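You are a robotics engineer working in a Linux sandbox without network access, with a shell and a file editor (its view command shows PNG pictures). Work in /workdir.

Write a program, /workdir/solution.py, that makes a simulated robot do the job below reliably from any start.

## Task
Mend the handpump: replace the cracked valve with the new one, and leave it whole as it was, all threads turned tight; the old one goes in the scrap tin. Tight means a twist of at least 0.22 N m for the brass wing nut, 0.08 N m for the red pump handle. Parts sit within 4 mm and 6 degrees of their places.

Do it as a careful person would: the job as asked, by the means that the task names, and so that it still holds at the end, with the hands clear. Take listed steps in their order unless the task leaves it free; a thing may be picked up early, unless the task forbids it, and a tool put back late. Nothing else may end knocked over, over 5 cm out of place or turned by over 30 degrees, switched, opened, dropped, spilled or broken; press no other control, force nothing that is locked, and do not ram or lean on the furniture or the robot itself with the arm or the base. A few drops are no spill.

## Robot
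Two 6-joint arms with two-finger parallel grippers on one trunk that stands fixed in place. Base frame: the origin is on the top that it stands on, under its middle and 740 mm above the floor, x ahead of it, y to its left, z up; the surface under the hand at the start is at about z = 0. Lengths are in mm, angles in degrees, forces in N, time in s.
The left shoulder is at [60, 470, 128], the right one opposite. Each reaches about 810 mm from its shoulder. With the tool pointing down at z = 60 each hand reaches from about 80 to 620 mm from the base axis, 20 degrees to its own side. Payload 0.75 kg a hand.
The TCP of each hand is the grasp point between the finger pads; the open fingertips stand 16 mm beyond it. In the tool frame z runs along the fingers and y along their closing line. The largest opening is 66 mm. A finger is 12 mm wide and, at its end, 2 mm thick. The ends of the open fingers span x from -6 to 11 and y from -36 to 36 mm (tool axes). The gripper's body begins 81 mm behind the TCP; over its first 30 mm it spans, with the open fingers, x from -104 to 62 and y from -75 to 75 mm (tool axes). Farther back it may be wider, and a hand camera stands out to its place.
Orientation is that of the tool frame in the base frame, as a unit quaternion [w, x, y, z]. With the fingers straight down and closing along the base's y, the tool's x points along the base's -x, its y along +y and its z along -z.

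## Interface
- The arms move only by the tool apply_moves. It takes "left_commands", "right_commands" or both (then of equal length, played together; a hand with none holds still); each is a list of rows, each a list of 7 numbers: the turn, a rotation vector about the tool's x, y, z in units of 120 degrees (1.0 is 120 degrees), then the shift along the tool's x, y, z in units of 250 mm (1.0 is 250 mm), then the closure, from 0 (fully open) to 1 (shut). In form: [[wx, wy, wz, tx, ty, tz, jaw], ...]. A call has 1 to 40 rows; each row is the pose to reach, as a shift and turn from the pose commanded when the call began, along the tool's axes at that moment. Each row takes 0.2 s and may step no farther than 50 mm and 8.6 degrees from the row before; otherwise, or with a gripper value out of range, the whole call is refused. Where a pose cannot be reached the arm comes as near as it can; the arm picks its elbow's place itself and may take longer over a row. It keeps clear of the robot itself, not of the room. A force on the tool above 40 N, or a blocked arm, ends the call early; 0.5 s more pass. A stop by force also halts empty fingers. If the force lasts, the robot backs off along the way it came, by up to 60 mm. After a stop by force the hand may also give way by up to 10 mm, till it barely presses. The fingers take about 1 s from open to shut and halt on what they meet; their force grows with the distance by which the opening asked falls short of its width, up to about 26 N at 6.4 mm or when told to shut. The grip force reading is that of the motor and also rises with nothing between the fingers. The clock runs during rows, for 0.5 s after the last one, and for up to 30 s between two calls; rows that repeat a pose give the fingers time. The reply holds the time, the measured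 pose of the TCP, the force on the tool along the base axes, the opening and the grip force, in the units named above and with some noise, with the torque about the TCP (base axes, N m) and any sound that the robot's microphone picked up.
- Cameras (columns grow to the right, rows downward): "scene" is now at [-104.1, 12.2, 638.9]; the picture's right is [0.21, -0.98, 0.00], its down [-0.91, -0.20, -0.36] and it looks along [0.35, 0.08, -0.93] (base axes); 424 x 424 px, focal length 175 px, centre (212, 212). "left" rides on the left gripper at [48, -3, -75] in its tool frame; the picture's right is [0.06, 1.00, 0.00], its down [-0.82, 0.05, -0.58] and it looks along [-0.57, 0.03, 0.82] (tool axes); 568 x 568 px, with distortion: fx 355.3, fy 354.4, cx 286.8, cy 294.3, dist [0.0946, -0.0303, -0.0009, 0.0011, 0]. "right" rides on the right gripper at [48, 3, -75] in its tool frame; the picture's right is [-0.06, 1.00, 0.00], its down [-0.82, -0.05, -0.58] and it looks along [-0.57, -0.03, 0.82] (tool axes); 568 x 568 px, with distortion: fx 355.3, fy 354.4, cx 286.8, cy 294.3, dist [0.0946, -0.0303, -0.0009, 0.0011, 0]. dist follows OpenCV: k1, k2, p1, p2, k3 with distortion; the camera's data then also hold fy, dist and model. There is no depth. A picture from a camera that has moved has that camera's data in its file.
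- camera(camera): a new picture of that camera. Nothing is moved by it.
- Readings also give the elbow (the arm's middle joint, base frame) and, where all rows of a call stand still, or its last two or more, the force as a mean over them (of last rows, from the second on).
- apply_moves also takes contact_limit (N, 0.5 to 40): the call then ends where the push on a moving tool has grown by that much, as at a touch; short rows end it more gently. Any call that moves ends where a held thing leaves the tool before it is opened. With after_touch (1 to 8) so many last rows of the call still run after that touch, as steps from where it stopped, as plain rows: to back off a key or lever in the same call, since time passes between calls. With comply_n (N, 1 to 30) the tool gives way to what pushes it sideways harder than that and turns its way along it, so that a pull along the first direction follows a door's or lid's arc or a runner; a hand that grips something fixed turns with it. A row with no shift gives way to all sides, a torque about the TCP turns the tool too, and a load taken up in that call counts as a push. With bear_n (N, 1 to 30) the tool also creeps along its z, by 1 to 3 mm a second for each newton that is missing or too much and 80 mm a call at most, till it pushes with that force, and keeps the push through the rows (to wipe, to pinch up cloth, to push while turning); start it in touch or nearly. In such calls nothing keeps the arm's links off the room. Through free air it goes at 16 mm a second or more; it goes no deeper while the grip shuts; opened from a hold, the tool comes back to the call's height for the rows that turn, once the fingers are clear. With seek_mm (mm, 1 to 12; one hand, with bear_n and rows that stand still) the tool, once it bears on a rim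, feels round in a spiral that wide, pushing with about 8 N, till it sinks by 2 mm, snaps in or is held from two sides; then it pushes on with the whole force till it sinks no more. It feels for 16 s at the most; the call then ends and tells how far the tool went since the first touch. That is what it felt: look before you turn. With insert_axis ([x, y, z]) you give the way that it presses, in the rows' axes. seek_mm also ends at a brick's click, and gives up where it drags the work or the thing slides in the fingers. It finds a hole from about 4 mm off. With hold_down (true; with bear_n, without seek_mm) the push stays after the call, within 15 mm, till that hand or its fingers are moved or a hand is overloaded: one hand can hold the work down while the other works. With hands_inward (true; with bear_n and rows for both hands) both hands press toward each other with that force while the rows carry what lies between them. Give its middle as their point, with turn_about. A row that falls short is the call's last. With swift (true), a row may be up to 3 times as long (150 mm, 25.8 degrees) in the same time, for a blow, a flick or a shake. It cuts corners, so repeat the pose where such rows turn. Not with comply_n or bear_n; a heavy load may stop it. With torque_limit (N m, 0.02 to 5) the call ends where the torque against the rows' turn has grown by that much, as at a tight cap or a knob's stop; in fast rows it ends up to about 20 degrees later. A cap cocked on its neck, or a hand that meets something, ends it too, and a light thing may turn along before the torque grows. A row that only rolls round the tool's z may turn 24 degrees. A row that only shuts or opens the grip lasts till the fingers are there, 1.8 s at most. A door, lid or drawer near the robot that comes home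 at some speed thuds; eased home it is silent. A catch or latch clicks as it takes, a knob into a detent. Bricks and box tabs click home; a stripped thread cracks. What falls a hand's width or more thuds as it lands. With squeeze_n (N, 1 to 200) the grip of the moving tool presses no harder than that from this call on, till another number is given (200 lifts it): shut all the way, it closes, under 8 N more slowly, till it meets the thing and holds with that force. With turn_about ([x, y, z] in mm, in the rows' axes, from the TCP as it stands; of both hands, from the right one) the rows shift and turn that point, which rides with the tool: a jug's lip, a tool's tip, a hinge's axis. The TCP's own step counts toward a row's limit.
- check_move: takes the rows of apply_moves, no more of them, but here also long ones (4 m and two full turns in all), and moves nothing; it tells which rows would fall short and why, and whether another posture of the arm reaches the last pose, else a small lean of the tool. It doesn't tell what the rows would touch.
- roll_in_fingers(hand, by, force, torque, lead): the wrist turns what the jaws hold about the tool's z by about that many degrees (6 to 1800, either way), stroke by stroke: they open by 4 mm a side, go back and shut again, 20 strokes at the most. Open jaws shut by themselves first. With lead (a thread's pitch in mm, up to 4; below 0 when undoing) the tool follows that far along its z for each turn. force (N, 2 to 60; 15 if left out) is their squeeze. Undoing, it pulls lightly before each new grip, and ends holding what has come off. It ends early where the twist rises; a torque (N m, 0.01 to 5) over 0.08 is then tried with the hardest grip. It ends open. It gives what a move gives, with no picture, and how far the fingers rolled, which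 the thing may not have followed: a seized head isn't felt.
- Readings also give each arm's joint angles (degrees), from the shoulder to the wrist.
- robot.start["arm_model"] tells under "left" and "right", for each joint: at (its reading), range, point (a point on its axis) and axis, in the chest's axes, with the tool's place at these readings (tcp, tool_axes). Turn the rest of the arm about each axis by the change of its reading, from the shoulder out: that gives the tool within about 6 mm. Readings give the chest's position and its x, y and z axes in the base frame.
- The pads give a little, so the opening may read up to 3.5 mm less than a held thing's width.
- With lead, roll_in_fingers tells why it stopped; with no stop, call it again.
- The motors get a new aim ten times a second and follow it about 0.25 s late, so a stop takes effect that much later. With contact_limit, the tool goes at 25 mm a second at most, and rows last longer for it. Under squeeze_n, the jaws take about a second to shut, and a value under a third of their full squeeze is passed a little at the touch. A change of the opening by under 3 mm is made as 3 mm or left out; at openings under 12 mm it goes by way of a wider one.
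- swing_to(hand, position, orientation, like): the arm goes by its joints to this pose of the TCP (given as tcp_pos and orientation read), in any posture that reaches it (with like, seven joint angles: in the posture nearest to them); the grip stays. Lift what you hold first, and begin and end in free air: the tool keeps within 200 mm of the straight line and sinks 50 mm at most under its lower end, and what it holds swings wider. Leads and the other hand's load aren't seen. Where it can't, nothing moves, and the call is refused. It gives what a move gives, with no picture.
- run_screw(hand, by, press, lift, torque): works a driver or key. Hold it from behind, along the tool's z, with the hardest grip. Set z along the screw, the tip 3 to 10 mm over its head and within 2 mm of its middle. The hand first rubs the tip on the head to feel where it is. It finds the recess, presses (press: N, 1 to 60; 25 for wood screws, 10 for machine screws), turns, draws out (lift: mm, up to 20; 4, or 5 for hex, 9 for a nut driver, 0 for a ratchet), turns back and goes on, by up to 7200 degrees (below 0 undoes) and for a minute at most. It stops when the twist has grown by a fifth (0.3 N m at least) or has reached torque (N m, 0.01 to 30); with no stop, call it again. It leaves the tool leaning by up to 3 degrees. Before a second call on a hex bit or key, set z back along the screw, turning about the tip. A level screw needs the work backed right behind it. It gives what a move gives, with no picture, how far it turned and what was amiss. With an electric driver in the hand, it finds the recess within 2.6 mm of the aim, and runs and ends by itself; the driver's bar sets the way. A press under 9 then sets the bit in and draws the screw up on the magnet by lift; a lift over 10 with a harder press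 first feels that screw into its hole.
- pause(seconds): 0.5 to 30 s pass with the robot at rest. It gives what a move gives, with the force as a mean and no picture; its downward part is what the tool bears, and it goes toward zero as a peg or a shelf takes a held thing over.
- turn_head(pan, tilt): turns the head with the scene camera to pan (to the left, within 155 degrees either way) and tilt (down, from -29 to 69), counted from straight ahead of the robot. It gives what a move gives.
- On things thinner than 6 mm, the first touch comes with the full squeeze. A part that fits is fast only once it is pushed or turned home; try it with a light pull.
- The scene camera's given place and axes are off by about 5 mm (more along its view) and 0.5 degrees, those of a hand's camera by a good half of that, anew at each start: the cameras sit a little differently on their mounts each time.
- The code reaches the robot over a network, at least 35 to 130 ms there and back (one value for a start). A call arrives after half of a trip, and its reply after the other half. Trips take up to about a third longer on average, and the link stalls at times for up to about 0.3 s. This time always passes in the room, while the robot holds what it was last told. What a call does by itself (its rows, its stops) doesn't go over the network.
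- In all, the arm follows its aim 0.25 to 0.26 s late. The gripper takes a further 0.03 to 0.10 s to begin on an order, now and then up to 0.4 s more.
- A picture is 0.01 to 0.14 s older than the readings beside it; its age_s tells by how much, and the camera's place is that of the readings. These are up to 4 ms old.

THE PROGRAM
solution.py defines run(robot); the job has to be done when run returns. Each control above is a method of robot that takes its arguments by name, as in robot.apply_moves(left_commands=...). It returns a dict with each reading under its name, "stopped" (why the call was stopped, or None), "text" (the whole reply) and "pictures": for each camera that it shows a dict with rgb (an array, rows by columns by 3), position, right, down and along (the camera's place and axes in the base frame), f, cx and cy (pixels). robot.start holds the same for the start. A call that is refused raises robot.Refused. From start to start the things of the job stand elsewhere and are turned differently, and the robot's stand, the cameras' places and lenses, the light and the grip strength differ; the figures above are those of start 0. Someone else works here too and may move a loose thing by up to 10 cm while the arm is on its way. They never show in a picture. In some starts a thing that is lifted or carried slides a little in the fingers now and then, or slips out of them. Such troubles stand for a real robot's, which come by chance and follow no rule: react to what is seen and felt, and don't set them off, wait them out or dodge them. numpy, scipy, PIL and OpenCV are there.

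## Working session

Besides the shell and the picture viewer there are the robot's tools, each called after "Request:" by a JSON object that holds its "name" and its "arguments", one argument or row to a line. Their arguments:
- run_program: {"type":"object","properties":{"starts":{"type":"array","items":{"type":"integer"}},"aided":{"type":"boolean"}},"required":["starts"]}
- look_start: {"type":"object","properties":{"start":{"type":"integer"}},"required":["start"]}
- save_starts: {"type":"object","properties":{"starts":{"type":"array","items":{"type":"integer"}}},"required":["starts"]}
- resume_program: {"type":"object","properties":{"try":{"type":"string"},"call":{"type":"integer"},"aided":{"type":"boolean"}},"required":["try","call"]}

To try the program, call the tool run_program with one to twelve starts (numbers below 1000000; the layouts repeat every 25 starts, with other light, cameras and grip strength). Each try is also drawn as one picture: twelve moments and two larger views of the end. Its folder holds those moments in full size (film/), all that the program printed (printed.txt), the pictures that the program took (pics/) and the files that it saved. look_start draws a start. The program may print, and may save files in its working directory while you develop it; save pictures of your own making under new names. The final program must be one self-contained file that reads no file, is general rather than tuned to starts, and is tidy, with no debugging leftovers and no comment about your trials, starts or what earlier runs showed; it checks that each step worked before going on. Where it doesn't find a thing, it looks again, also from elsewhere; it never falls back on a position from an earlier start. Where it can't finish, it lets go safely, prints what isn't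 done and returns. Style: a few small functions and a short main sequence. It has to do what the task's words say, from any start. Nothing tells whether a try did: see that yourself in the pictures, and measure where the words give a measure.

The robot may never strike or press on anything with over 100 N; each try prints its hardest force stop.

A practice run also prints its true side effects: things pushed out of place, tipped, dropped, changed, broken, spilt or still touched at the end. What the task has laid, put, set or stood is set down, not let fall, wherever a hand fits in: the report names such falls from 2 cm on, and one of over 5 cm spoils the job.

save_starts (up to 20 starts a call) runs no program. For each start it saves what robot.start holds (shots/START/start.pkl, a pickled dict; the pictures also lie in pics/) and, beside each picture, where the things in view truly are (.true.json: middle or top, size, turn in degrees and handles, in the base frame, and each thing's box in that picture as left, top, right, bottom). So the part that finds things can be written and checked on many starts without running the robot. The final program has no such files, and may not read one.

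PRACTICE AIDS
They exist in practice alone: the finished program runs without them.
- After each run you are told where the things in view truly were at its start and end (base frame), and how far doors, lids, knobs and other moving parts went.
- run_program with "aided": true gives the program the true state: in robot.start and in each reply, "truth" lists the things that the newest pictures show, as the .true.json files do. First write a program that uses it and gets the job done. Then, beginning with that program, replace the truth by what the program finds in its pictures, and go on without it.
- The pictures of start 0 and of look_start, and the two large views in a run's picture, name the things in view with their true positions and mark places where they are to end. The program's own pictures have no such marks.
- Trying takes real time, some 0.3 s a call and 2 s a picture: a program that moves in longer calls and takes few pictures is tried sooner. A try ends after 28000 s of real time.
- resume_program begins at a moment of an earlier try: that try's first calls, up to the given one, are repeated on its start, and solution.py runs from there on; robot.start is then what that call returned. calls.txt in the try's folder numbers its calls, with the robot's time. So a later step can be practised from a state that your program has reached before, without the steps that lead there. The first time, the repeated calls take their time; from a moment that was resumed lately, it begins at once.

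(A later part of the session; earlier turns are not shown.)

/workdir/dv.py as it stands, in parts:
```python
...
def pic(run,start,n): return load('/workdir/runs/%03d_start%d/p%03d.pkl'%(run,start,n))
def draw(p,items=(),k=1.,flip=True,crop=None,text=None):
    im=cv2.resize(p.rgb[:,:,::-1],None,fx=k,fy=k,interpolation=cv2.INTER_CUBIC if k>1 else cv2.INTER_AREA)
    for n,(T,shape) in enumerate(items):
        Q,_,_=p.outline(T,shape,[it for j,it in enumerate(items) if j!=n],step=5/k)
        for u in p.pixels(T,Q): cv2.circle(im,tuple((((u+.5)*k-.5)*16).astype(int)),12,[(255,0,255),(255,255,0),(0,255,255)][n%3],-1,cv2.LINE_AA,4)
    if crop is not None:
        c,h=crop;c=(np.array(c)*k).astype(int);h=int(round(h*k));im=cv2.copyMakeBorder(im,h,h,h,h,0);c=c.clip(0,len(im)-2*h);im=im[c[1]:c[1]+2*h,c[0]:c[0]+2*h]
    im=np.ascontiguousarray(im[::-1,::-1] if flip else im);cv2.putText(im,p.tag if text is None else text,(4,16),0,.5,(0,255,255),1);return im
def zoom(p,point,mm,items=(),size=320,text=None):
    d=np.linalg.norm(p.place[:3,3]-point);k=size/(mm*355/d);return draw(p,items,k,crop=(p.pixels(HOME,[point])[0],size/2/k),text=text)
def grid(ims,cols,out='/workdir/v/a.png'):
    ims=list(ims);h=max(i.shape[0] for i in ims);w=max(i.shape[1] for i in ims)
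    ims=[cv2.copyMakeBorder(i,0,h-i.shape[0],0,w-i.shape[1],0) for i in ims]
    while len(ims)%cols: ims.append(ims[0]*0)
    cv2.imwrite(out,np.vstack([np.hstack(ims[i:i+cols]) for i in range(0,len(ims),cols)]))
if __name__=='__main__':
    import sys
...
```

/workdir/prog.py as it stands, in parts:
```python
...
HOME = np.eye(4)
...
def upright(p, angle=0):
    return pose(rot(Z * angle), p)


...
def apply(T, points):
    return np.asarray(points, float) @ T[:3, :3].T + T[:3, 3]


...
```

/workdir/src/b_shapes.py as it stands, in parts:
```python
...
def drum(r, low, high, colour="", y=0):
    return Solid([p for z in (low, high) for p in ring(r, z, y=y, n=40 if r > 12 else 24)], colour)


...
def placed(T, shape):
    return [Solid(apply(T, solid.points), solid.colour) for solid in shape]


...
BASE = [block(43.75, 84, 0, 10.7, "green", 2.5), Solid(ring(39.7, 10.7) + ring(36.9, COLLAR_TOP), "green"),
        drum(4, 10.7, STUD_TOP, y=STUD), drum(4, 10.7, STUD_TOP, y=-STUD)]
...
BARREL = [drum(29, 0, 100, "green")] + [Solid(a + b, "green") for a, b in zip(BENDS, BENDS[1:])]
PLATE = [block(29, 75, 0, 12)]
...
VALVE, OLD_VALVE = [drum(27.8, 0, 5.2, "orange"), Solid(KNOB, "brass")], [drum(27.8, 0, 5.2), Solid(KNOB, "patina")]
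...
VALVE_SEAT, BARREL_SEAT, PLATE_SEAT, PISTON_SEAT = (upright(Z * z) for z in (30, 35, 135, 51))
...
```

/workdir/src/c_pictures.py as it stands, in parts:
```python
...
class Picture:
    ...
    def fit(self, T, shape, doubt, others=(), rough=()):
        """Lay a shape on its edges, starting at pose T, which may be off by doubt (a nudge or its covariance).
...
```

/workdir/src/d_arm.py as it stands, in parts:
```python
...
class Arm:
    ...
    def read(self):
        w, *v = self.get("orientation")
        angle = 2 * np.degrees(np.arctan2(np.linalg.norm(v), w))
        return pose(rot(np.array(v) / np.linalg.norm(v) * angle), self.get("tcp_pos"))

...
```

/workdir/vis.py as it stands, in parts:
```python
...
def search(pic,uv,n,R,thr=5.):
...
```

```bash
cd /workdir; ./lg 28 5 "CHECKP|TROUBLE|STOP|insert|END" 170 | head -40;  ./lg 28 5 "take|grip|TROUBLE|STOP|insert|see|down|learn" 190 11 | head -90
```

```text
622.9 c0 CHECKPOINT 7
650.4 c18 STOP  2 (left hand): the held thing left the tool p[193.3 -161.9 38.9] side 145 lean 28 F[-0.3, 1.2, 1.0] M[-0.06, -0.01, 0.0] w0.0/26.1 T[valve [196, -160, 11]
650.4 c18 TROUBLE the cracked valve slipped from the left hand p[193.3 -161.9 38.9] side 145 lean 28 F[-0.3, 1.2, 1.0] M[-0.06, -0.01, 0.0] w0.0/26.1
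684.2 c47 STOP  5 (left hand): the held thing left the tool p[191. -156.3 67. ] side 141 lean 27 F[0.1, -0.1, -1.6] M[-0.04, -0.02, 0.04] w0.0/25.4 T[valve [194, -160, 11
684.2 c47 TROUBLE the cracked valve slipped from the left hand p[191. -156.3 67. ] side 141 lean 27 F[0.1, -0.1, -1.6] M[-0.04, -0.02, 0.04] w0.0/25.4
739.6 c90 CHECKPOINT 8
784.0 c120 CHECKPOINT 9
860.6 c183 insert new valve (0, 0) ([-0.6 -1. 30. ] yaw -9.3 t0.3) T[valve [-1, -1, 41] yaw -65.0 t0 z [30.0, 51.0]]
862.5 c185 CHECKPOINT 10
900.0 c218 insert barrel (0, 0) ([0.8 -2. 40.8] yaw 0.1 t0.7) T[barrel [-24, 0, 90] yaw -89.0 t2 z [38.0, 141.0]]
910.6 c232 insert barrel (0, 0) ([0.2 -1.9 35.6] yaw 0.3 t1.0) T[barrel [-25, 0, 85] yaw -90.0 t0 z [35.0, 135.0]]
924.7 c239 CHECKPOINT 11
971.2 c283 insert plate (0, 0) ([1.8 0.9 161.6] yaw -0.1 t0.4) T[plate [2, 1, 168] yaw -90.0 t1 z [162.0, 175.0]]
1000.7 c320 insert plate (0, 0) ([-1. 0.5 135. ] yaw -0.2 t0.3) T[plate [0, 1, 141] yaw -90.0 t0 z [135.0, 147.0]]
1006.2 c324 TROUBLE the piston does not go down p[1.7 -2. 237.9] side -74 lean 57 F[0.6, 0.3, -1.9] M[-0.2, -0.03, 0.1] w17.3/32.6
1040.3 c363 insert plate (0, 0) ([-1. 1.4 138.8] yaw 0.5 t0.3) T[plate [-1, 1, 145] yaw -90.0 t0 z [139.0, 152.0]]
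1066.8 c396 insert plate (0, 0) ([-0.5 3.6 135. ] yaw -0.5 t0.8) T[plate [0, 1, 141] yaw -90.0 t0 z [135.0, 147.0]]
1072.3 c400 TROUBLE the piston does not go down p[4.6 0.4 239.2] side -76 lean 59 F[0.3, -1.4, -1.5] M[-0.11, 0.05, 0.07] w17.3/33.8
1104.7 c437 insert plate (0, 0) ([0.8 1.8 158.3] yaw -0.2 t0.6) T[plate [1, -5, 164] yaw -91.0 t1 z [156.0, 171.0]]
1140.5 c481 insert plate (0, 0) ([-2.8 3.2 158. ] yaw 0.0 t1.0) T[plate [-3, -6, 165] yaw -90.0 t0 z [159.0, 171.0]]
1160.3 c506 insert plate (1, 0) ([0.5 0.8 158.7] yaw 0.2 t0.3) T[plate [0, -5, 164] yaw -91.0 t2 z [155.0, 172.0]]
1175.8 c526 insert plate (-1, 0) ([-3.6 3.2 162.3] yaw 0.4 t1.0) T[plate [-4, -5, 167] yaw -90.0 t3 z [156.0, 177.0]]
1197.5 c553 insert plate (0, 1) ([-1.6 2.9 156.7] yaw 0.2 t0.5) T[plate [-1, -4, 162] yaw -90.0 t0 z [156.0, 168.0]]
1229.1 c592 insert plate (0, -1) ([-0.8 3.5 164. ] yaw 1.1 t1.4) T[plate [0, -3, 170] yaw -89.0 t4 z [158.0, 181.0]]
1254.1 c624 insert plate (1.5, 1.5) ([0.6 1.7 158.9] yaw 0.1 t0.1) T[plate [1, -5, 164] yaw -91.0 t2 z [156.0, 172.0]]
1287.8 c666 insert plate (-1.5, -1.5) ([-0.2 2.4 155.9] yaw 0.3 t1.2) T[plate [0, -4, 163] yaw -90.0 t0 z [156.0, 169.0]]
1318.7 c705 insert plate (1.5, -1.5) ([-0.3 -0.1 157.8] yaw 0.2 t0.4) T[plate [0, -6, 165] yaw -90.0 t3 z [155.0, 174.0]]
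1335.9 c727 insert plate (-1.5, 1.5) ([-0.7 3.9 155.9] yaw 0.2 t0.9) T[plate [0, -2, 162] yaw -90.0 t0 z [156.0, 168.0]]
1337.4 c728 TROUBLE the plate does not go into its seat p[2.3 -13.8 314.9] side -77 lean 62 F[-0.5, -2.6, -6.1] M[0.02, -0.04, -0.04] w17.3/33.1
1384.5 c785 insert plate (0, 0) ([0. 1.2 150.5] yaw -0.1 t0.3) T[plate [0, 1, 157] yaw -90.0 t0 z [150.0, 164.0]]
1409.1 c816 insert plate (0, 0) ([1.7 1.6 153.4] yaw 0.4 t0.8) T[plate [2, 1, 161] yaw -89.0 t2 z [152.0, 169.0]]
1452.7 c870 insert plate (1, 0) ([-0.1 0.6 135. ] yaw -0.1 t0.4) T[plate [0, 0, 141] yaw -90.0 t0 z [135.0, 147.0]]
1460.5 c876 TROUBLE the piston does not go down p[4.9 -3.7 230.4] side -79 lean 61 F[-0.2, -0.1, -1.5] M[-0.24, 0.07, 0.03] w17.3/33.1
1460.5 c876 END real 1477.98
924.7 c240 take piston 22 p[270.3 -378.6 174. ] side -65 lean 55
929.5 c244 see piston 0.96 [0.3 -0.03 -0.15 -0.34 -0.35 -0.71] ([268.9 -376.4 -2.1] yaw 24.6 t0.3) T[piston [271, -378, 80] yaw -65.0 t0 z [0.0, 159.0]]
934.1 c248 grip piston 17.20 [0.17 0.01 0.15 -0.06 0.34 -1.29] p[269.6 -380.1 171.6] side -66 lean 55 F[0.3, -0.1, 2.9] M[-0.03, 0.0, 0.04] w17.3/33.2
934.1 c249 see piston 0.84 [0.54 0.12 -0.09 -0.38 -0.11 0.77] ([268.1 -376.9 -1.3] yaw 24.5 t0.6) T[piston [270, -379, 80] yaw -65.0 t0 z [0.0, 159.0]]
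948.8 c256 learn left 0.74 [0.2 -0.09 0.04 -0.23 0.54 0.1 ]
948.8 c256 see plate 0.94 [-0.58 -0.44 9.46 -1.24 0.14 -0.31] ([-1.9 -0.7 193.1] yaw 9.5 t0.8) T[plate [-2, -1, 199] yaw -80.0 t0 z [193.0, 206.0]]
958.0 c266 learn left 0.77 [0.09 -0.22 0.08 0.55 0.1 0.15]
958.0 c266 see plate 0.92 [0.14 -0.15 0.12 -0. -1.12 0.09] ([0.3 -1. 161.5] yaw 0.1 t0.3) T[plate [0, -1, 168] yaw -90.0 t0 z [161.0, 174.0]]
966.4 c276 learn left 0.77 [0.05 -0.15 0.04 -0.12 -0.21 0.31]
966.4 c276 see plate 0.91 [-0.23 0.05 -0.04 0. -0.29 -0.54] ([-2.1 0.6 162.8] yaw 0.5 t0.1) T[plate [-2, 1, 169] yaw -90.0 t0 z [163.0, 176.0]]
968.4 c279 learn left 0.76 [0.03 -0.11 0.1 -0.21 -0.14 0.24]
968.4 c279 see plate 0.92 [0.07 -0.05 -0.09 0.04 0.03 -0.17] ([-0.3 -0.1 162. ] yaw 0.2 t0.1) T[plate [0, 0, 169] yaw -90.0 t0 z [162.0, 175.0]]
969.5 c280 down 2.00 [0.1 -0.13 -0.26 0.7 0.22 0.54] [1.3, 2.1, -4.6]
970.4 c281 down 4.00 [0.29 0.05 -0.16 0.22 0.22 0.21] [1.0, 2.4, -3.0]
971.2 c283 see plate 0.90 [-0.02 0.03 -0.08 0.06 0.14 0.22] ([1.9 1. 161.8] yaw -0.1 t0.4) T[plate [2, 1, 168] yaw -90.0 t1 z [162.0, 175.0]]
971.2 c283 insert plate (0, 0) ([1.8 0.9 161.6] yaw -0.1 t0.4) T[plate [2, 1, 168] yaw -90.0 t1 z [162.0, 175.0]]
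972.5 c285 learn left 0.76 [0.06 -0.06 0.02 -0.15 -0.05 0.29]
972.5 c285 see plate 0.94 [-0.25 0.19 0.03 -0.69 -0.85 1.02] ([0.1 -0.1 169.5] yaw -0.1 t0.3) T[plate [0, 0, 176] yaw -90.0 t0 z [169.0, 183.0]]
979.0 c293 learn left 0.76 [0.07 -0.08 0.06 -0.09 0.05 0.21]
979.0 c293 see plate 0.91 [0.3 -0.07 -0.02 0.46 1.1 -1.16] ([-0.2 0.8 160.9] yaw -0.0 t0.2) T[plate [0, 1, 168] yaw -90.0 t1 z [161.0, 174.0]]
987.0 c303 learn left 0.77 [0.04 -0.2 0.03 0.32 -0.04 0.21]
987.0 c303 see plate 0.91 [-0.11 -0.05 -0.1 0.19 -0.22 0.43] ([0.4 0.2 163.7] yaw -0.3 t0.1) T[plate [0, 0, 170] yaw -90.0 t0 z [164.0, 177.0]]
988.1 c304 down 2.00 [-0.05 0.36 -0.01 -0.69 0.41 0.76] [2.1, 4.0, -2.9]
988.9 c305 down 4.00 [-0.14 0.23 0.05 -0.75 -0.05 -2.42] [1.2, 4.5, -3.7]
989.7 c306 down 6.00 [0.01 0.19 0.05 -0.51 0.25 -2.92] [0.0, 2.7, -3.7]
990.5 c307 down 8.00 [0.01 0.19 0.07 -0.67 0.02 -4.71] [0.0, 3.0, -3.6]
991.4 c308 down 10.00 [0.02 0.19 0.09 -0.85 0.19 -7.31] [1.2, 3.3, -3.8]
992.2 c309 down 12.00 [0.01 0.19 0.12 -0.62 -0.15 -9.51] [0.6, 4.2, -2.3]
993.0 c310 down 14.00 [-0.02 0.15 0.2 -1.06 -0.28 -11.3 ] [0.9, 3.1, -3.2]
993.9 c311 down 16.00 [-0. 0.26 0.38 -0.85 -0.62 -13.64] [0.4, 3.6, -3.5]
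994.7 c312 down 18.00 [0.1 0.03 -0.33 0.37 0.15 -18.6 ] [1.8, 3.8, -3.9]
995.5 c313 down 20.00 [0.01 0.08 0.07 -1.11 -0.38 -18.94] [0.6, -1.0, -3.7]
996.6 c314 down 22.00 [0.06 0.17 0.12 -0.18 -0.1 -20.47] [-0.3, -0.2, -3.7]
997.4 c315 down 24.00 [0.13 0.26 -0.17 0.49 0.37 -23.64] [-0.9, -1.7, -4.0]
998.2 c316 down 26.00 [0.05 0.25 0.01 0.11 0.25 -23.86] [1.2, 0.2, -3.7]
999.0 c317 down 28.00 [0.06 0.25 0.03 -0.14 0.13 -25.35] [0.2, 0.1, -2.4]
999.9 c318 down 30.00 [-0.08 0.23 0.06 -0.3 -0.02 -28.44] [0.5, 0.1, -3.1]
1000.7 c319 down 32.00 [0.1 0.22 0.15 -0.87 0.08 -29.04] [0.3, -0.2, -2.1]
1000.7 c320 see plate 0.79 [-0.5 -0.23 0.25 0.79 -0.1 -0.63] ([-0.2 0.4 134.4] yaw 0.1 t0.3) T[plate [0, 1, 141] yaw -90.0 t0 z [135.0, 147.0]]
1000.7 c320 insert plate (0, 0) ([-1. 0.5 135. ] yaw -0.2 t0.3) T[plate [0, 1, 141] yaw -90.0 t0 z [135.0, 147.0]]
1004.5 c322 down 2 [0.15 0.03 -0.35 0.63 0.53 -0.55] [0.3, 0.2, -1.1]
1005.4 c323 down 4 [0.34 0.02 -0.27 0.18 0.73 -0.36] [1.5, 0.5, -1.6]
1006.2 c324 TROUBLE the piston does not go down p[1.7 -2. 237.9] side -74 lean 57 F[0.6, 0.3, -1.9] M[-0.2, -0.03, 0.1] w17.3/32.6
1006.2 c325 see piston 0.79 [-0.83 -0.06 -0.39 0.15 -2.85 0.23] ([-0.5 4.1 65.4] yaw 15.0 t1.7) T[piston [0, 1, 144] yaw -75.0 t1 z [65.0, 224.0]]
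1013.2 c330 learn left 0.73 [0.12 -0.08 0.03 -0.06 -0.05 0.34]
1013.2 c330 see plate 0.93 [-1.18 -0.49 9.87 -0.95 -2.05 -0.36] ([-1.2 -1.9 190.6] yaw 10.1 t1.2) T[plate [-1, -2, 197] yaw -80.0 t1 z [189.0, 204.0]]
1020.6 c338 learn left 0.75 [0.03 -0.1 0.07 0.24 -0.09 0.16]
1020.6 c338 see plate 0.92 [0.11 -0.13 0.1 0.04 -0.88 -0.17] ([0.9 -0.7 162.3] yaw 0.0 t0.4) T[plate [1, -1, 168] yaw -90.0 t0 z [162.0, 175.0]]
1028.3 c348 learn left 0.78 [0.13 -0.16 0. 0.33 0.26 0.13]
1028.3 c348 see plate 0.92 [0.01 -0.07 0.04 0.41 0.34 -0.31] ([-0.3 -0.4 161.2] yaw 0.3 t0.2) T[plate [0, 0, 168] yaw -90.0 t0 z [161.0, 174.0]]
1029.4 c349 down 2.00 [0.35 0.13 -0.13 0.42 0.23 0.79] [1.1, 2.9, -3.8]
1030.3 c350 down 4.00 [0.51 0.26 0.07 -0.73 0.38 -2.34] [-0.4, 0.9, -4.4]
1031.1 c351 down 6.00 [0.27 0.19 -0.02 -0.28 0.22 -5.9 ] [-0.2, 1.0, -3.4]
1031.9 c352 down 8.00 [0.39 0.18 -0.11 -0.02 0.43 -6.19] [0.2, 0.7, -3.4]
1032.8 c353 down 10.00 [0.38 -0.01 -0.11 0.45 0.31 -7.77] [0.3, 0.2, -3.6]
1033.7 c354 down 12.00 [0.25 -0.1 0.08 0.07 0.24 -11.57] [0.0, 0.8, -2.6]
1034.5 c355 down 14.00 [0.31 -0.02 0.13 -0.49 0.32 -12.68] [0.2, 0.5, -3.2]
1035.3 c356 down 16.00 [0.31 -0.02 0.14 -0.54 0.2 -14.27] [0.7, 0.6, -3.2]
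1036.2 c357 down 18.00 [0.4 -0.15 0.26 -0.69 0.39 -15.37] [0.3, 0.1, -4.0]
1037.0 c358 down 20.00 [0.49 -0.02 0.27 -0.71 0.55 -17.88] [0.2, 0.8, -3.8]
1037.8 c359 down 22.00 [0.24 -0.2 0.01 -0.01 0.53 -20.31] [-0.6, 0.4, -4.6]
1038.7 c360 down 24.00 [0.24 -0.2 0.03 0.15 0.21 -21.41] [0.5, 0.8, -3.5]
1039.5 c361 down 26.00 [0.33 -0.07 0.01 -0.21 0.3 -22.21] [0.0, 0.6, -3.9]
1040.3 c363 see plate 0.85 [-0.21 0.16 -0.28 0.01 -0.47 -0.06] ([-0.9 0.9 138.8] yaw 0.2 t0.1) T[plate [-1, 1, 145] yaw -90.0 t0 z [139.0, 152.0]]
1040.3 c363 insert plate (0, 0) ([-1. 1.4 138.8] yaw 0.5 t0.3) T[plate [-1, 1, 145] yaw -90.0 t0 z [139.0, 152.0]]
1042.3 c365 learn left 0.79 [0.06 -0.06 -0. -0.11 -0.06 0.3 ]
1042.3 c365 see plate 0.94 [-0.13 0. -0.32 -0.27 -0.52 0.35] ([-0.4 -0.6 167. ] yaw 0.1 t0.3) T[plate [0, -1, 173] yaw -90.0 t0 z [167.0, 179.0]]
1050.2 c375 learn left 0.75 [0.11 -0.08 -0.02 0.18 0.13 0.16]
1050.2 c375 see plate 0.93 [0.06 -0.08 -0.01 0.2 0.23 -0.42] ([-1.3 1.1 161.9] yaw 0.2 t0.2) T[plate [-1, 1, 169] yaw -90.0 t1 z [162.0, 175.0]]
1052.2 c378 learn left 0.79 [0.06 -0.15 0.06 0.2 0.2 0.06]
1052.2 c378 see plate 0.94 [0.03 0.18 0. 0.2 0.25 0.17] ([0.4 -0.4 162.6] yaw -0.0 t0.2) T[plate [0, 0, 169] yaw -90.0 t0 z [163.0, 175.0]]
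1053.3 c379 down 2.00 [0.4 0.02 0.1 0.22 0.22 0.96] [-0.1, 0.3, -4.5]
1054.3 c380 down 4.00 [0.38 -0.16 0.11 0.95 0.89 -1.82] [0.0, 0.5, -3.2]
1055.1 c381 down 6.00 [0.09 -0.31 -0.02 1.07 0.26 -3.87] [0.0, 1.8, -4.0]
1056.0 c382 down 8.00 [0.03 0.05 0.02 0.57 0.1 -6.8 ] [1.6, 4.2, -3.9]
1056.8 c383 down 10.00 [0.18 -0. 0.17 0.29 0.18 -8.21] [2.9, 3.5, -3.8]
1057.6 c384 down 12.00 [0.16 -0.04 0.09 0.26 0.07 -9.29] [1.2, 4.3, -3.2]
1058.4 c385 down 14.00 [0.2 -0.07 -0. 0.27 -0.06 -11.66] [1.4, 3.5, -3.8]
1059.3 c386 down 16.00 [0.21 0.19 -0.11 -0.12 0.31 -13.66] [-0.1, 0.8, -2.5]
1060.2 c387 down 18.00 [0.38 0.07 -0.17 0.2 0.4 -15.04] [0.3, 0.8, -3.3]
1061.0 c388 down 20.00 [0.3 0.14 -0.11 -0.15 0.37 -17.24] [0.3, 0.3, -3.4]
1061.8 c389 down 22.00 [0.36 0.22 -0.04 -0.67 0.22 -20.24] [-0.4, 0.4, -3.6]
1062.7 c390 down 24.00 [0.31 0.07 0.08 -0.38 0.3 -21.24] [0.5, -1.0, -3.8]
1063.5 c391 down 26.00 [0.33 -0. -0.12 -0.13 0.4 -22.6 ] [0.4, 0.5, -3.4]
1064.3 c392 down 28.00 [0.23 -0.05 -0.22 0.14 0.47 -24.57] [0.2, 0.4, -3.8]
1065.2 c393 down 30.00 [0.39 0.09 -0.03 -0.91 0.33 -27.39] [-1.0, 0.6, -4.1]
1066.0 c394 down 32.00 [0.69 0.14 -0.18 -0.42 0.94 -28.08] [0.4, 0.5, -2.2]
1066.8 c396 see plate 0.87 [-0.66 -0.64 0.22 0.22 -1.93 -0.04] ([-0.3 1.7 134.9] yaw -0.3 t0.2) T[plate [0, 1, 141] yaw -90.0 t0 z [135.0, 147.0]]
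1066.8 c396 insert plate (0, 0) ([-0.5 3.6 135. ] yaw -0.5 t0.8) T[plate [0, 1, 141] yaw -90.0 t0 z [135.0, 147.0]]
1070.7 c398 down 2 [0.06 0.17 -0.46 0.35 0.23 -0.24] [-1.5, -1.2, -1.9]
```

```bash
cd /workdir; ./lg 28 5 "take|grip|TROUBLE|STOP|insert|see|spot" 200 7 11 | head -70
```

```text
624.2 c2 take cracked valve 6.47 p[1.9 0. 56.4] side -0 lean 27
631.3 c7 see cracked valve 0.81 [-0.01 0.01 0.94 0.62 0.12 0.14] ([0.6 0.1 31.1] yaw 0.9 t0.0) T[valve [0, 0, 41] yaw -90.0 t0 z [30.0, 51.0]]
634.6 c10 grip cracked valve 20.50 [-0. -0.19 -0.08 -0.1 0.25 -0.71] p[2.8 -0. 56.5] side 0 lean 27 F[0.8, -1.2, 3.1] M[-0.02, -0.03, -0.06] w20.6/32.5
634.6 c11 see cracked valve 0.77 [-0.39 0.45 0.02 0.27 -0.38 -0.34] ([0.9 -0.4 30.8] yaw -0.0 t0.6) T[valve [0, 0, 41] yaw -90.0 t0 z [30.0, 51.0]]
648.4 c17 see cracked valve 0.64 [0.49 -0.31 0.01 -0.12 0.04 -1.63] ([195.9 -157.3 17.1] yaw 146.1 t0.6) T[valve [196, -159, 27] yaw 62.0 t1 z [16.0, 38.0]]
650.4 c18 STOP  2 (left hand): the held thing left the tool p[193.3 -161.9 38.9] side 145 lean 28 F[-0.3, 1.2, 1.0] M[-0.06, -0.01, 0.0] w0.0/26.1 T[valve [196, -160, 11] yaw 63.0 t0 z [0.0, 21.0]]
650.4 c18 TROUBLE the cracked valve slipped from the left hand p[193.3 -161.9 38.9] side 145 lean 28 F[-0.3, 1.2, 1.0] M[-0.06, -0.01, 0.0] w0.0/26.1
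654.9 c21 take cracked valve 22 p[194. -162. 37.] side 145 lean 27
660.6 c26 see cracked valve 0.18 [0.16 0.05 1.57 2.98 -3.86 -0.38] ([195.3 -158.2 11.3] yaw 146.8 t0.2) T[valve [196, -160, 11] yaw 63.0 t0 z [0.0, 21.0]]
667.2 c30 spot cracked valve 0 0.7477328 0.00 ([653. -303.7 0. ] yaw -0.0 t0.0) T[valve [196, -160, 11] yaw 63.0 t0 z [0.0, 21.0]]
667.2 c30 spot cracked valve 0.27 0.5116168 1.00 ([116.4 67.8 0. ] yaw 0.1 t0.0) T[valve [196, -160, 11] yaw 63.0 t0 z [0.0, 21.0]]
667.2 c30 spot cracked valve 0.36 0.7680801 0.61 ([307.6 25. 0. ] yaw -0.1 t0.0) T[valve [196, -160, 11] yaw 63.0 t0 z [0.0, 21.0]]
667.2 c30 spot cracked valve 0.94 0.9714406 1.00 ([197. -160.2 -0.5] yaw 0.8 t0.2) T[valve [196, -160, 11] yaw 63.0 t0 z [0.0, 21.0]]
667.2 c30 spot cracked valve 0 0.39088064 0.00 ([456.3 -161.2 0. ] yaw -0.0 t0.0) T[valve [196, -160, 11] yaw 63.0 t0 z [0.0, 21.0]]
667.2 c30 spot cracked valve 0 0.24614684 0.19 ([463.6 -397.3 0. ] yaw -0.0 t0.0) T[valve [196, -160, 11] yaw 63.0 t0 z [0.0, 21.0]]
668.5 c32 take cracked valve 22 p[195.5 -159. 25.4] side 141 lean 27
675.5 c37 see cracked valve 0.76 [0.1 0.2 2.14 -0.44 1.98 0.29] ([196.5 -158.2 0.3] yaw 2.9 t0.2) T[valve [196, -160, 11] yaw 63.0 t0 z [0.0, 21.0]]
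682.2 c44 grip cracked valve 20.50 [0.04 0.27 -0.32 0.84 -0.73 -0.83] p[192.4 -156.9 26.9] side 141 lean 27 F[1.8, -4.1, -0.5] M[0.0, -0.04, -0.02] w20.5/33.0
682.2 c45 see cracked valve 0.68 [0.01 0.17 -0.22 0.32 0.21 -0.11] ([195.8 -159.2 0.2] yaw 0.7 t0.2) T[valve [195, -161, 11] yaw 63.0 t0 z [0.0, 21.0]]
684.2 c47 STOP  5 (left hand): the held thing left the tool p[191. -156.3 67. ] side 141 lean 27 F[0.1, -0.1, -1.6] M[-0.04, -0.02, 0.04] w0.0/25.4 T[valve [194, -160, 11] yaw 60.0 t0 z [0.0, 21.0]]
684.2 c47 TROUBLE the cracked valve slipped from the left hand p[191. -156.3 67. ] side 141 lean 27 F[0.1, -0.1, -1.6] M[-0.04, -0.02, 0.04] w0.0/25.4
688.5 c50 take cracked valve 22 p[192.8 -157.8 65.7] side 151 lean 27
693.1 c54 see cracked valve 0.11 [0.1 0.09 -0.8 0.32 0.01 -0.22] ([194.7 -158.7 40.1] yaw -0.2 t0.1) T[valve [194, -160, 11] yaw 60.0 t0 z [0.0, 21.0]]
699.0 c58 spot cracked valve 0.24 0.51336294 1.00 ([116.8 68.1 0. ] yaw 0.2 t0.0) T[valve [194, -160, 11] yaw 60.0 t0 z [0.0, 21.0]]
699.0 c58 spot cracked valve 0.38 0.80431545 0.50 ([312.5 23.8 0.3] yaw -0.8 t0.0) T[valve [194, -160, 11] yaw 60.0 t0 z [0.0, 21.0]]
699.0 c58 spot cracked valve 0.89 0.9714789 1.00 ([194.7 -159.3 -0.6] yaw 0.7 t0.2) T[valve [194, -160, 11] yaw 60.0 t0 z [0.0, 21.0]]
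699.0 c58 spot cracked valve 0.20 0.06698489 0.69 ([678.2 -628.1 0. ] yaw -0.1 t0.0) T[valve [194, -160, 11] yaw 60.0 t0 z [0.0, 21.0]]
699.0 c58 spot cracked valve 0 0.18216263 0.09 ([530.1 -451.5 0. ] yaw -0.0 t0.0) T[valve [194, -160, 11] yaw 60.0 t0 z [0.0, 21.0]]
700.3 c60 take cracked valve 22 p[193.3 -158.1 25.4] side 141 lean 27
707.5 c65 see cracked valve 0.81 [0.09 0.16 0.45 -0.19 0.99 0.29] ([194.5 -158.3 0.3] yaw 1.1 t0.2) T[valve [194, -160, 11] yaw 60.0 t0 z [0.0, 21.0]]
711.8 c69 grip cracked valve 20.50 [-0.18 0.04 -0.05 0.35 0.08 -1. ] p[192.1 -156.5 24.8] side 142 lean 27 F[-0.3, -0.4, 3.9] M[0.08, 0.09, 0.01] w20.6/33.4
711.8 c70 see cracked valve 0.70 [-0.15 0.03 -0.13 0.37 -0. -0.23] ([194.9 -158.3 0.1] yaw 1.0 t0.2) T[valve [194, -160, 11] yaw 60.0 t0 z [0.0, 21.0]]
722.2 c77 see cracked valve 0.63 [-0.1 -0.17 -0.14 0.11 -0.07 -0.09] ([196.3 -157.9 21. ] yaw 3.9 t0.2) T[valve [195, -160, 31] yaw 63.0 t0 z [21.0, 42.0]]
731.8 c88 see cracked valve 0.72 [0.13 0.15 -1.69 -0.34 0.02 0.35] ([195.6 -161.3 0.4] yaw 2.4 t0.2) T[valve [195, -163, 11] yaw 63.0 t0 z [0.0, 21.0]]
739.6 c91 take cracked valve 22 p[194.3 -165.9 24.9] side -106 lean 42
748.0 c96 see cracked valve 0.82 [-0.09 -0.02 -0.96 -1.02 -2.35 -0.07] ([194.8 -163.8 0.3] yaw 3.4 t0.1) T[valve [195, -163, 11] yaw 63.0 t0 z [0.0, 21.0]]
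753.2 c101 grip cracked valve 20.50 [-0.23 0. -0.41 -0.6 0.56 -1.27] p[193.4 -169.1 25.5] side -106 lean 42 F[1.2, -0.2, 3.4] M[-0.02, -0.01, 0.02] w20.5/33.0
765.7 c106 see scrap tin 0.97 [-0.04 -0.49 -0.01 0.88 -2.55 -1.74] ([-82.8 -225.6 -1.7] yaw 13.3 t0.5) T[tin [-81, -227, 15] yaw -77.0 t0 z [0.0, 30.0]]
765.7 c107 see cracked valve 0.59 [-0.09 -0.12 1.51 0.78 -0.2 -3.23] ([-84.6 -221.9 70.6] yaw 51.5 t0.1) T[valve [-85, -222, 81] yaw 109.0 t0 z [70.0, 91.0]]
775.9 c117 see cracked valve 0.70 [0.17 -0.03 1.1 -0.27 -0. 0.67] ([-84.4 -220.9 4.7] yaw 50.5 t0.2) T[valve [-85, -221, 15] yaw 109.0 t0 z [4.0, 25.0]]
784.0 c121 take new valve 22 p[-119.7 149.6 24.5] side 18 lean 42
791.4 c126 see new valve 0.90 [-0.12 -0.04 0.16 2.04 0.96 0.7 ] ([-122.2 149.1 0.7] yaw -2.3 t0.1) T[valve [-123, 149, 11] yaw -55.0 t0 z [0.0, 21.0]]
795.5 c130 grip new valve 20.50 [-0.35 -0.18 0.08 0.21 1.17 -0.79] p[-117.3 150. 25.3] side 18 lean 42 F[0.7, -0.3, 3.2] M[0.0, 0.0, -0.05] w20.3/32.8
795.5 c131 see new valve 0.80 [0.03 -0.04 0.41 -0.31 -0.34 -0.34] ([-122.3 148. 0.4] yaw -1.9 t0.0) T[valve [-123, 148, 11] yaw -55.0 t0 z [0.0, 21.0]]
809.8 c138 see new valve 0.64 [-0.3 0.06 -0.92 0.07 -0.11 0.04] ([10.9 149.8 19.7] yaw 79.0 t0.6) T[valve [10, 149, 30] yaw 26.0 t1 z [20.0, 41.0]]
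819.6 c149 see new valve 0.88 [0.17 0.11 -0.85 0.12 0.31 0.05] ([5.8 140.9 0.1] yaw 77.5 t0.2) T[valve [6, 140, 11] yaw 23.0 t0 z [0.0, 21.0]]
823.2 c151 take new valve 22 p[5.8 142.8 25.4] side 89 lean 27
830.0 c156 see new valve 0.85 [0.11 0.12 -1. -0.33 -0.19 0.37] ([5.9 140.5 0.4] yaw 77.5 t0.2) T[valve [6, 140, 11] yaw 23.0 t0 z [0.0, 21.0]]
835.0 c161 grip new valve 20.50 [0.08 -0.17 -0.53 0.79 0.74 1.06] p[7.4 142.5 24.6] side 89 lean 27 F[0.2, -1.5, 3.9] M[-0.14, 0.01, 0.02] w20.6/32.9
835.0 c162 see new valve 0.76 [-0.13 -0.12 0.38 0.62 -0.32 -0.14] ([7.7 141.1 0.3] yaw 78.9 t0.2) T[valve [7, 140, 11] yaw 24.0 t0 z [0.0, 21.0]]
850.4 c170 see new valve 0.59 [-0.2 0.18 0.38 -0.22 -0.12 -0.61] ([-0.4 -0.5 55.3] yaw -9.3 t0.3) T[valve [-1, -1, 66] yaw -65.0 t0 z [56.0, 77.0]]
852.0 c172 see new valve 0.65 [0.36 -0.04 0.3 -0.07 -0.02 -0.26] ([0.2 0.1 43.2] yaw -9.1 t0.6) T[valve [0, 0, 54] yaw -65.0 t1 z [43.0, 65.0]]
860.6 c183 see new valve 0.91 [-0.05 -0.04 0.08 0.28 0.11 -0.05] ([-0.3 -1. 30. ] yaw -9.2 t0.3) T[valve [-1, -1, 41] yaw -65.0 t0 z [30.0, 51.0]]
860.6 c183 insert new valve (0, 0) ([-0.6 -1. 30. ] yaw -9.3 t0.3) T[valve [-1, -1, 41] yaw -65.0 t0 z [30.0, 51.0]]
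862.5 c185 see new valve 1.00 [0.04 -0.02 0.45 0.06 0.16 0.17] ([-0.5 -0.9 29.8] yaw -8.8 t0.0) T[valve [-1, -1, 41] yaw -65.0 t0 z [30.0, 51.0]]
866.1 c187 take barrel 22 p[42.9 -149.1 99.9] side 21 lean 21
870.7 c191 see barrel 0.77 [-0.15 -0.11 -0.04 -0.63 -0.18 -0.37] ([42.6 -148.8 -0.2] yaw -34.1 t0.2) T[barrel [22, -135, 50] yaw -124.0 t0 z [0.0, 100.0]]
874.3 c194 grip barrel 57 [-0.05 -0.1 0.06 1.2 0.85 -0.25] p[43.6 -148.5 97.7] side 20 lean 21 F[0.5, 0.4, 7.0] M[-0.01, -0.09, 0.0] w57.4/32.6
874.3 c195 see barrel 0.89 [-0.17 0.04 0.91 0.7 -0.43 -0.02] ([42.9 -149.3 -0.2] yaw -33.2 t0.2) T[barrel [23, -135, 50] yaw -125.0 t0 z [0.0, 100.0]]
889.9 c204 see barrel 0.82 [-0.42 -0.05 -1.07 0.43 -0.99 0.64] ([-1.1 0.1 52.9] yaw -1.3 t0.1) T[barrel [-26, 1, 103] yaw -92.0 t1 z [52.0, 153.0]]
891.2 c206 see barrel 0.81 [0.05 -0.13 -0.45 0.24 -0. 0. ] ([-0.5 -0.8 43.4] yaw -0.6 t0.3) T[barrel [-26, 0, 93] yaw -90.0 t0 z [43.0, 143.0]]
895.6 c212 see barrel 0.81 [0.18 -0.13 0.03 -0.05 0.33 0.43] ([0.2 0.4 44. ] yaw 0.1 t0.2) T[barrel [-25, 1, 93] yaw -90.0 t1 z [43.0, 144.0]]
900.0 c218 see barrel 0.81 [1.49 -0.77 0.4 0.8 2.49 -0.27] ([1.6 0.5 40.5] yaw 0.6 t1.4) T[barrel [-24, 0, 90] yaw -89.0 t2 z [38.0, 141.0]]
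900.0 c218 insert barrel (0, 0) ([0.8 -2. 40.8] yaw 0.1 t0.7) T[barrel [-24, 0, 90] yaw -89.0 t2 z [38.0, 141.0]]
901.2 c220 see barrel 0.81 [1.14 -0.69 0.2 1.21 1.4 -0.34] ([-0.2 4.5 47.1] yaw 0.1 t1.7) T[barrel [-26, 4, 96] yaw -90.0 t2 z [45.0, 148.0]]
904.2 c224 see barrel 0.82 [-0.42 0.28 0.46 -0.24 -0.06 -0.03] ([0.4 -0.1 43.1] yaw 0.6 t0.5) T[barrel [-24, 0, 93] yaw -90.0 t1 z [42.0, 143.0]]
910.6 c232 see barrel 0.77 [0.22 -0.16 -0.12 -0.33 0.76 -0.06] ([-0.2 -1.1 35.5] yaw 0.1 t0.8) T[barrel [-25, 0, 85] yaw -90.0 t0 z [35.0, 135.0]]
910.6 c232 insert barrel (0, 0) ([0.2 -1.9 35.6] yaw 0.3 t1.0) T[barrel [-25, 0, 85] yaw -90.0 t0 z [35.0, 135.0]]
911.8 c234 see barrel 0.76 [-0.38 -0.39 0.1 -0.65 2.17 -0.19] ([-0.5 0.3 35.4] yaw 0.3 t0.5) T[barrel [-25, 0, 85] yaw -90.0 t0 z [35.0, 135.0]]
```

```bash
cd /workdir; ./lg 28 5 "PIC|TROUBLE|see|learn" 170 11 | awk '$1>1066 && $1<1125' ; cat > /tmp/a.py <<'E'
from dv import *
import sys,re
L=open('runs/028_start5/log.txt').read().split('\n')
ims=[]
for c in (256,276,320,415,437,481):
    i=[k for k,l in enumerate(L) if ' PIC ' in l and int(l.split()[1][1:])>=c][0];n=int(L[i].split()[3]);p=pic(28,5,n)
    l=[x for x in L[i:i+4] if 'see plate' in x][0];m=re.search(r'\(\[(.*?)\] yaw (\S+)',l);T=upright([float(v) for v in m.group(1).split()],float(m.group(2)))
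    ims.append(draw(p,[(T,PLATE),(HOME,BASE+placed(BARREL_SEAT,BARREL))],.75))
grid(ims,3)
E
python3 /tmp/a.py
```

```text
1066.8 c396 PIC 57 left
1066.8 c396 see plate 0.87 [-0.66 -0.64 0.22 0.22 -1.93 -0.04] ([-0.3 1.7 134.9] yaw -0.3 t0.2) T[plate [0, 1, 141] yaw -90.0 t0 z [135.0, 147.0]]
1072.3 c400 TROUBLE the piston does not go down p[4.6 0.4 239.2] side -76 lean 59 F[0.3, -1.4, -1.5] M[-0.11, 0.05, 0.07] w17.3/33.8
1072.3 c401 PIC 58 right
1072.3 c401 see piston 0.69 [-0.26 0.25 0.09 -0.9 -0.78 1.08] ([-0.9 9.7 68. ] yaw 13.6 t3.2) T[piston [1, 2, 146] yaw -76.0 t1 z [66.0, 226.0]]
1080.2 c407 PIC 59 left
1080.2 c407 learn left 0.75 [0.18 -0.13 0.13 0.06 0.12 0.26]
1080.2 c407 see plate 0.75 [-2.51 -0.62 11.51 -0.13 -0.12 -2.77] ([-0.4 -0.7 189.6] yaw 11.6 t2.7) T[plate [2, -8, 197] yaw -78.0 t3 z [186.0, 208.0]]
1085.8 c413 PIC 60 left
1085.8 c413 learn left 0.76 [0.06 -0.05 0.06 0.09 0.03 0.11]
1085.8 c413 see plate 0.74 [-0.13 0.11 0.37 0.1 -0.14 -0.11] ([-0.3 0.8 162.8] yaw 0.3 t0.3) T[plate [0, -8, 170] yaw -89.0 t0 z [163.0, 176.0]]
1093.7 c423 PIC 61 left
1093.7 c423 learn left 0.77 [0.08 -0. 0.07 -0.16 0. 0.28]
1093.7 c423 see plate 0.72 [-0.43 -0.3 0.23 0.2 -0.03 0.62] ([0.8 -0. 163.1] yaw 0.3 t0.6) T[plate [1, -8, 170] yaw -90.0 t1 z [163.0, 177.0]]
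1098.3 c429 PIC 62 left
1098.3 c429 learn left 0.76 [0.11 -0.06 -0.02 0.14 0.25 0.08]
1098.3 c429 see plate 0.74 [-2.4 -0.56 0.2 0.42 -1.48 1.01] ([0.4 -1.1 163.7] yaw 0.2 t2.4) T[plate [0, -8, 169] yaw -90.0 t0 z [163.0, 175.0]]
1104.7 c437 PIC 63 left
1104.7 c437 see plate 0.69 [-1.7 -0.21 0.15 0.1 -0.42 -0.71] ([0.9 1.4 157.6] yaw -0.1 t1.2) T[plate [1, -5, 164] yaw -91.0 t1 z [156.0, 171.0]]
1106.0 c439 PIC 64 left
1106.0 c439 learn left 0.73 [0.07 0.02 0.05 -0.1 0.06 0.21]
1106.0 c439 see plate 0.69 [-0.43 0.04 0.34 -0.44 -0.21 -0.88] ([0.4 -0.6 164.1] yaw 0.1 t0.5) T[plate [0, -7, 170] yaw -91.0 t2 z [161.0, 179.0]]
1110.6 c445 PIC 65 left
1110.6 c445 learn left 0.74 [0.02 -0.13 0.06 0.28 -0.06 0.18]
1110.6 c445 see plate 0.71 [2.89 0.86 -0.64 -0.41 1.9 -1.16] ([-0.5 1.6 161. ] yaw -0.7 t3.0) T[plate [0, -7, 168] yaw -91.0 t3 z [158.0, 178.0]]
1119.1 c455 PIC 66 left
1119.1 c455 learn left 0.72 [0.06 -0.08 -0.04 0.27 -0.12 0.23]
1119.1 c455 see plate 0.74 [0.53 -0.08 -0.14 0.21 0.35 0.9 ] ([-0.5 1.6 164.6] yaw 0.0 t0.8) T[plate [0, -7, 172] yaw -90.0 t1 z [165.0, 178.0]]
```

View /workdir/v/a.png

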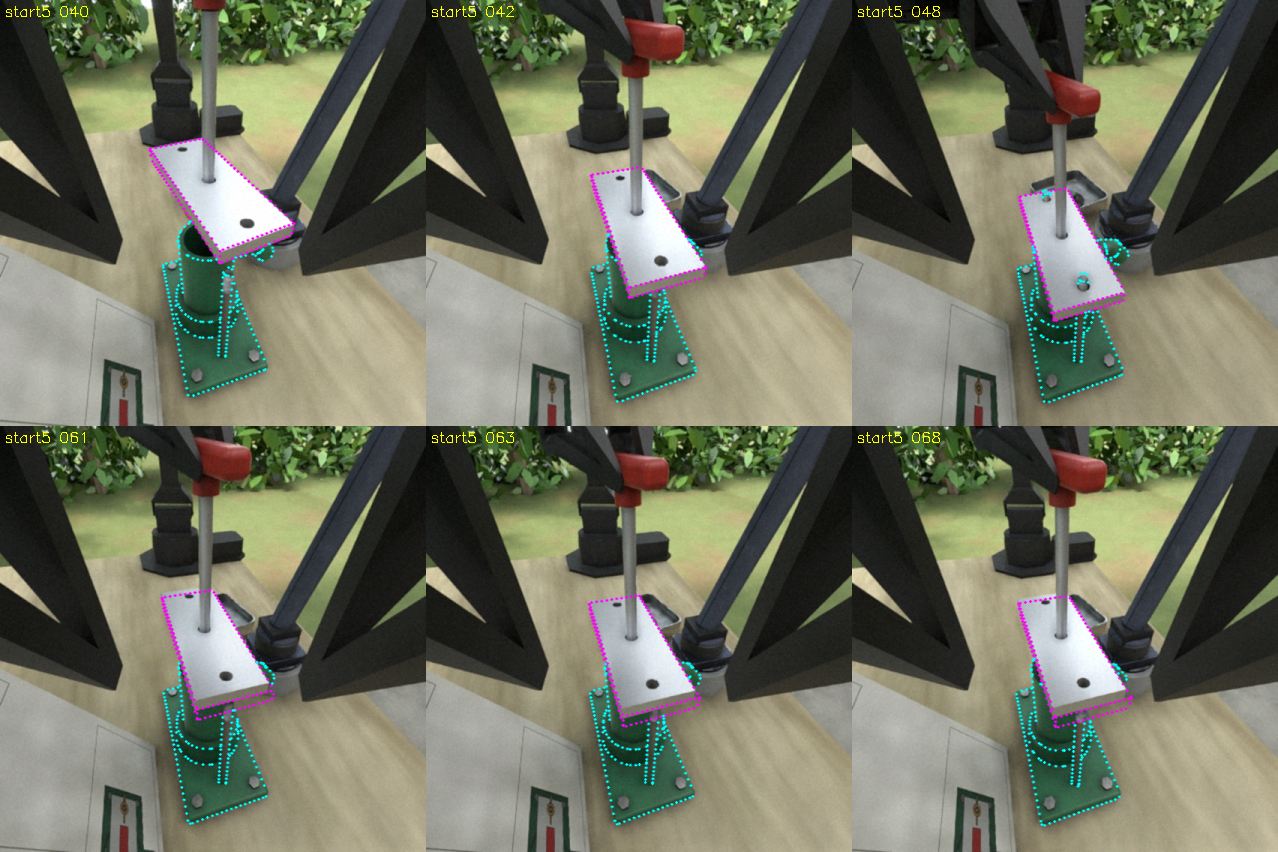

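```bash
cd /workdir; cat >> dv.py <<'E'
E
python3 - <<'E'
s=open('/workdir/dv.py').read()
s=s.replace("if __name__=='__main__':",'''def seen(run,start,call,what):
    import re
    L=open('/workdir/runs/%03d_start%d/log.txt'%(run,start)).read().split('\\n')
    i=[k for k,l in enumerate(L) if ' see ' in l and what in l and int(l.split()[1][1:])>=call][0]
    n=int([l for l in L[:i] if ' PIC ' in l][-1].split()[3]);m=re.search(r'\\(\\[(.*?)\\] yaw (\\S+)',L[i])
    return pic(run,start,n),upright([float(v) for v in m.group(1).split()],float(m.group(2)))
if __name__=='__main__':''')
open('/workdir/dv.py','w').write(s)
E
cat > /tmp/a.py <<'E'
from dv import *
ims=[]
for c,sh in ((17,OLD_VALVE),(107,OLD_VALVE),(138,VALVE),(170,VALVE)):
    p,T=seen(28,5,c,'valve');T,s,_=p.fit(T,sh,(4,4,8,2,2,3));print(s)
    ims.append(zoom(p,T[:3,3]+Z*8,75,[(T,sh)],320))
for c in (256,276):
    p,T=seen(28,5,c,'plate');T,s,_=p.fit(T,PLATE,(4,4,8,2,2,3));print(s)
    for y in (60,-60): ims.append(zoom(p,apply(T,[0,y,12]),40,[(T,PLATE+[drum(5.3,11.9,12,y=y)])],320))
grid(ims,4)
E
python3 /tmp/a.py
```

```text
0.6465116279069767
0.6028708133971292
0.631578947368421
0.5825688073394495
0.9278846153846154
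0.9141414141414141
```

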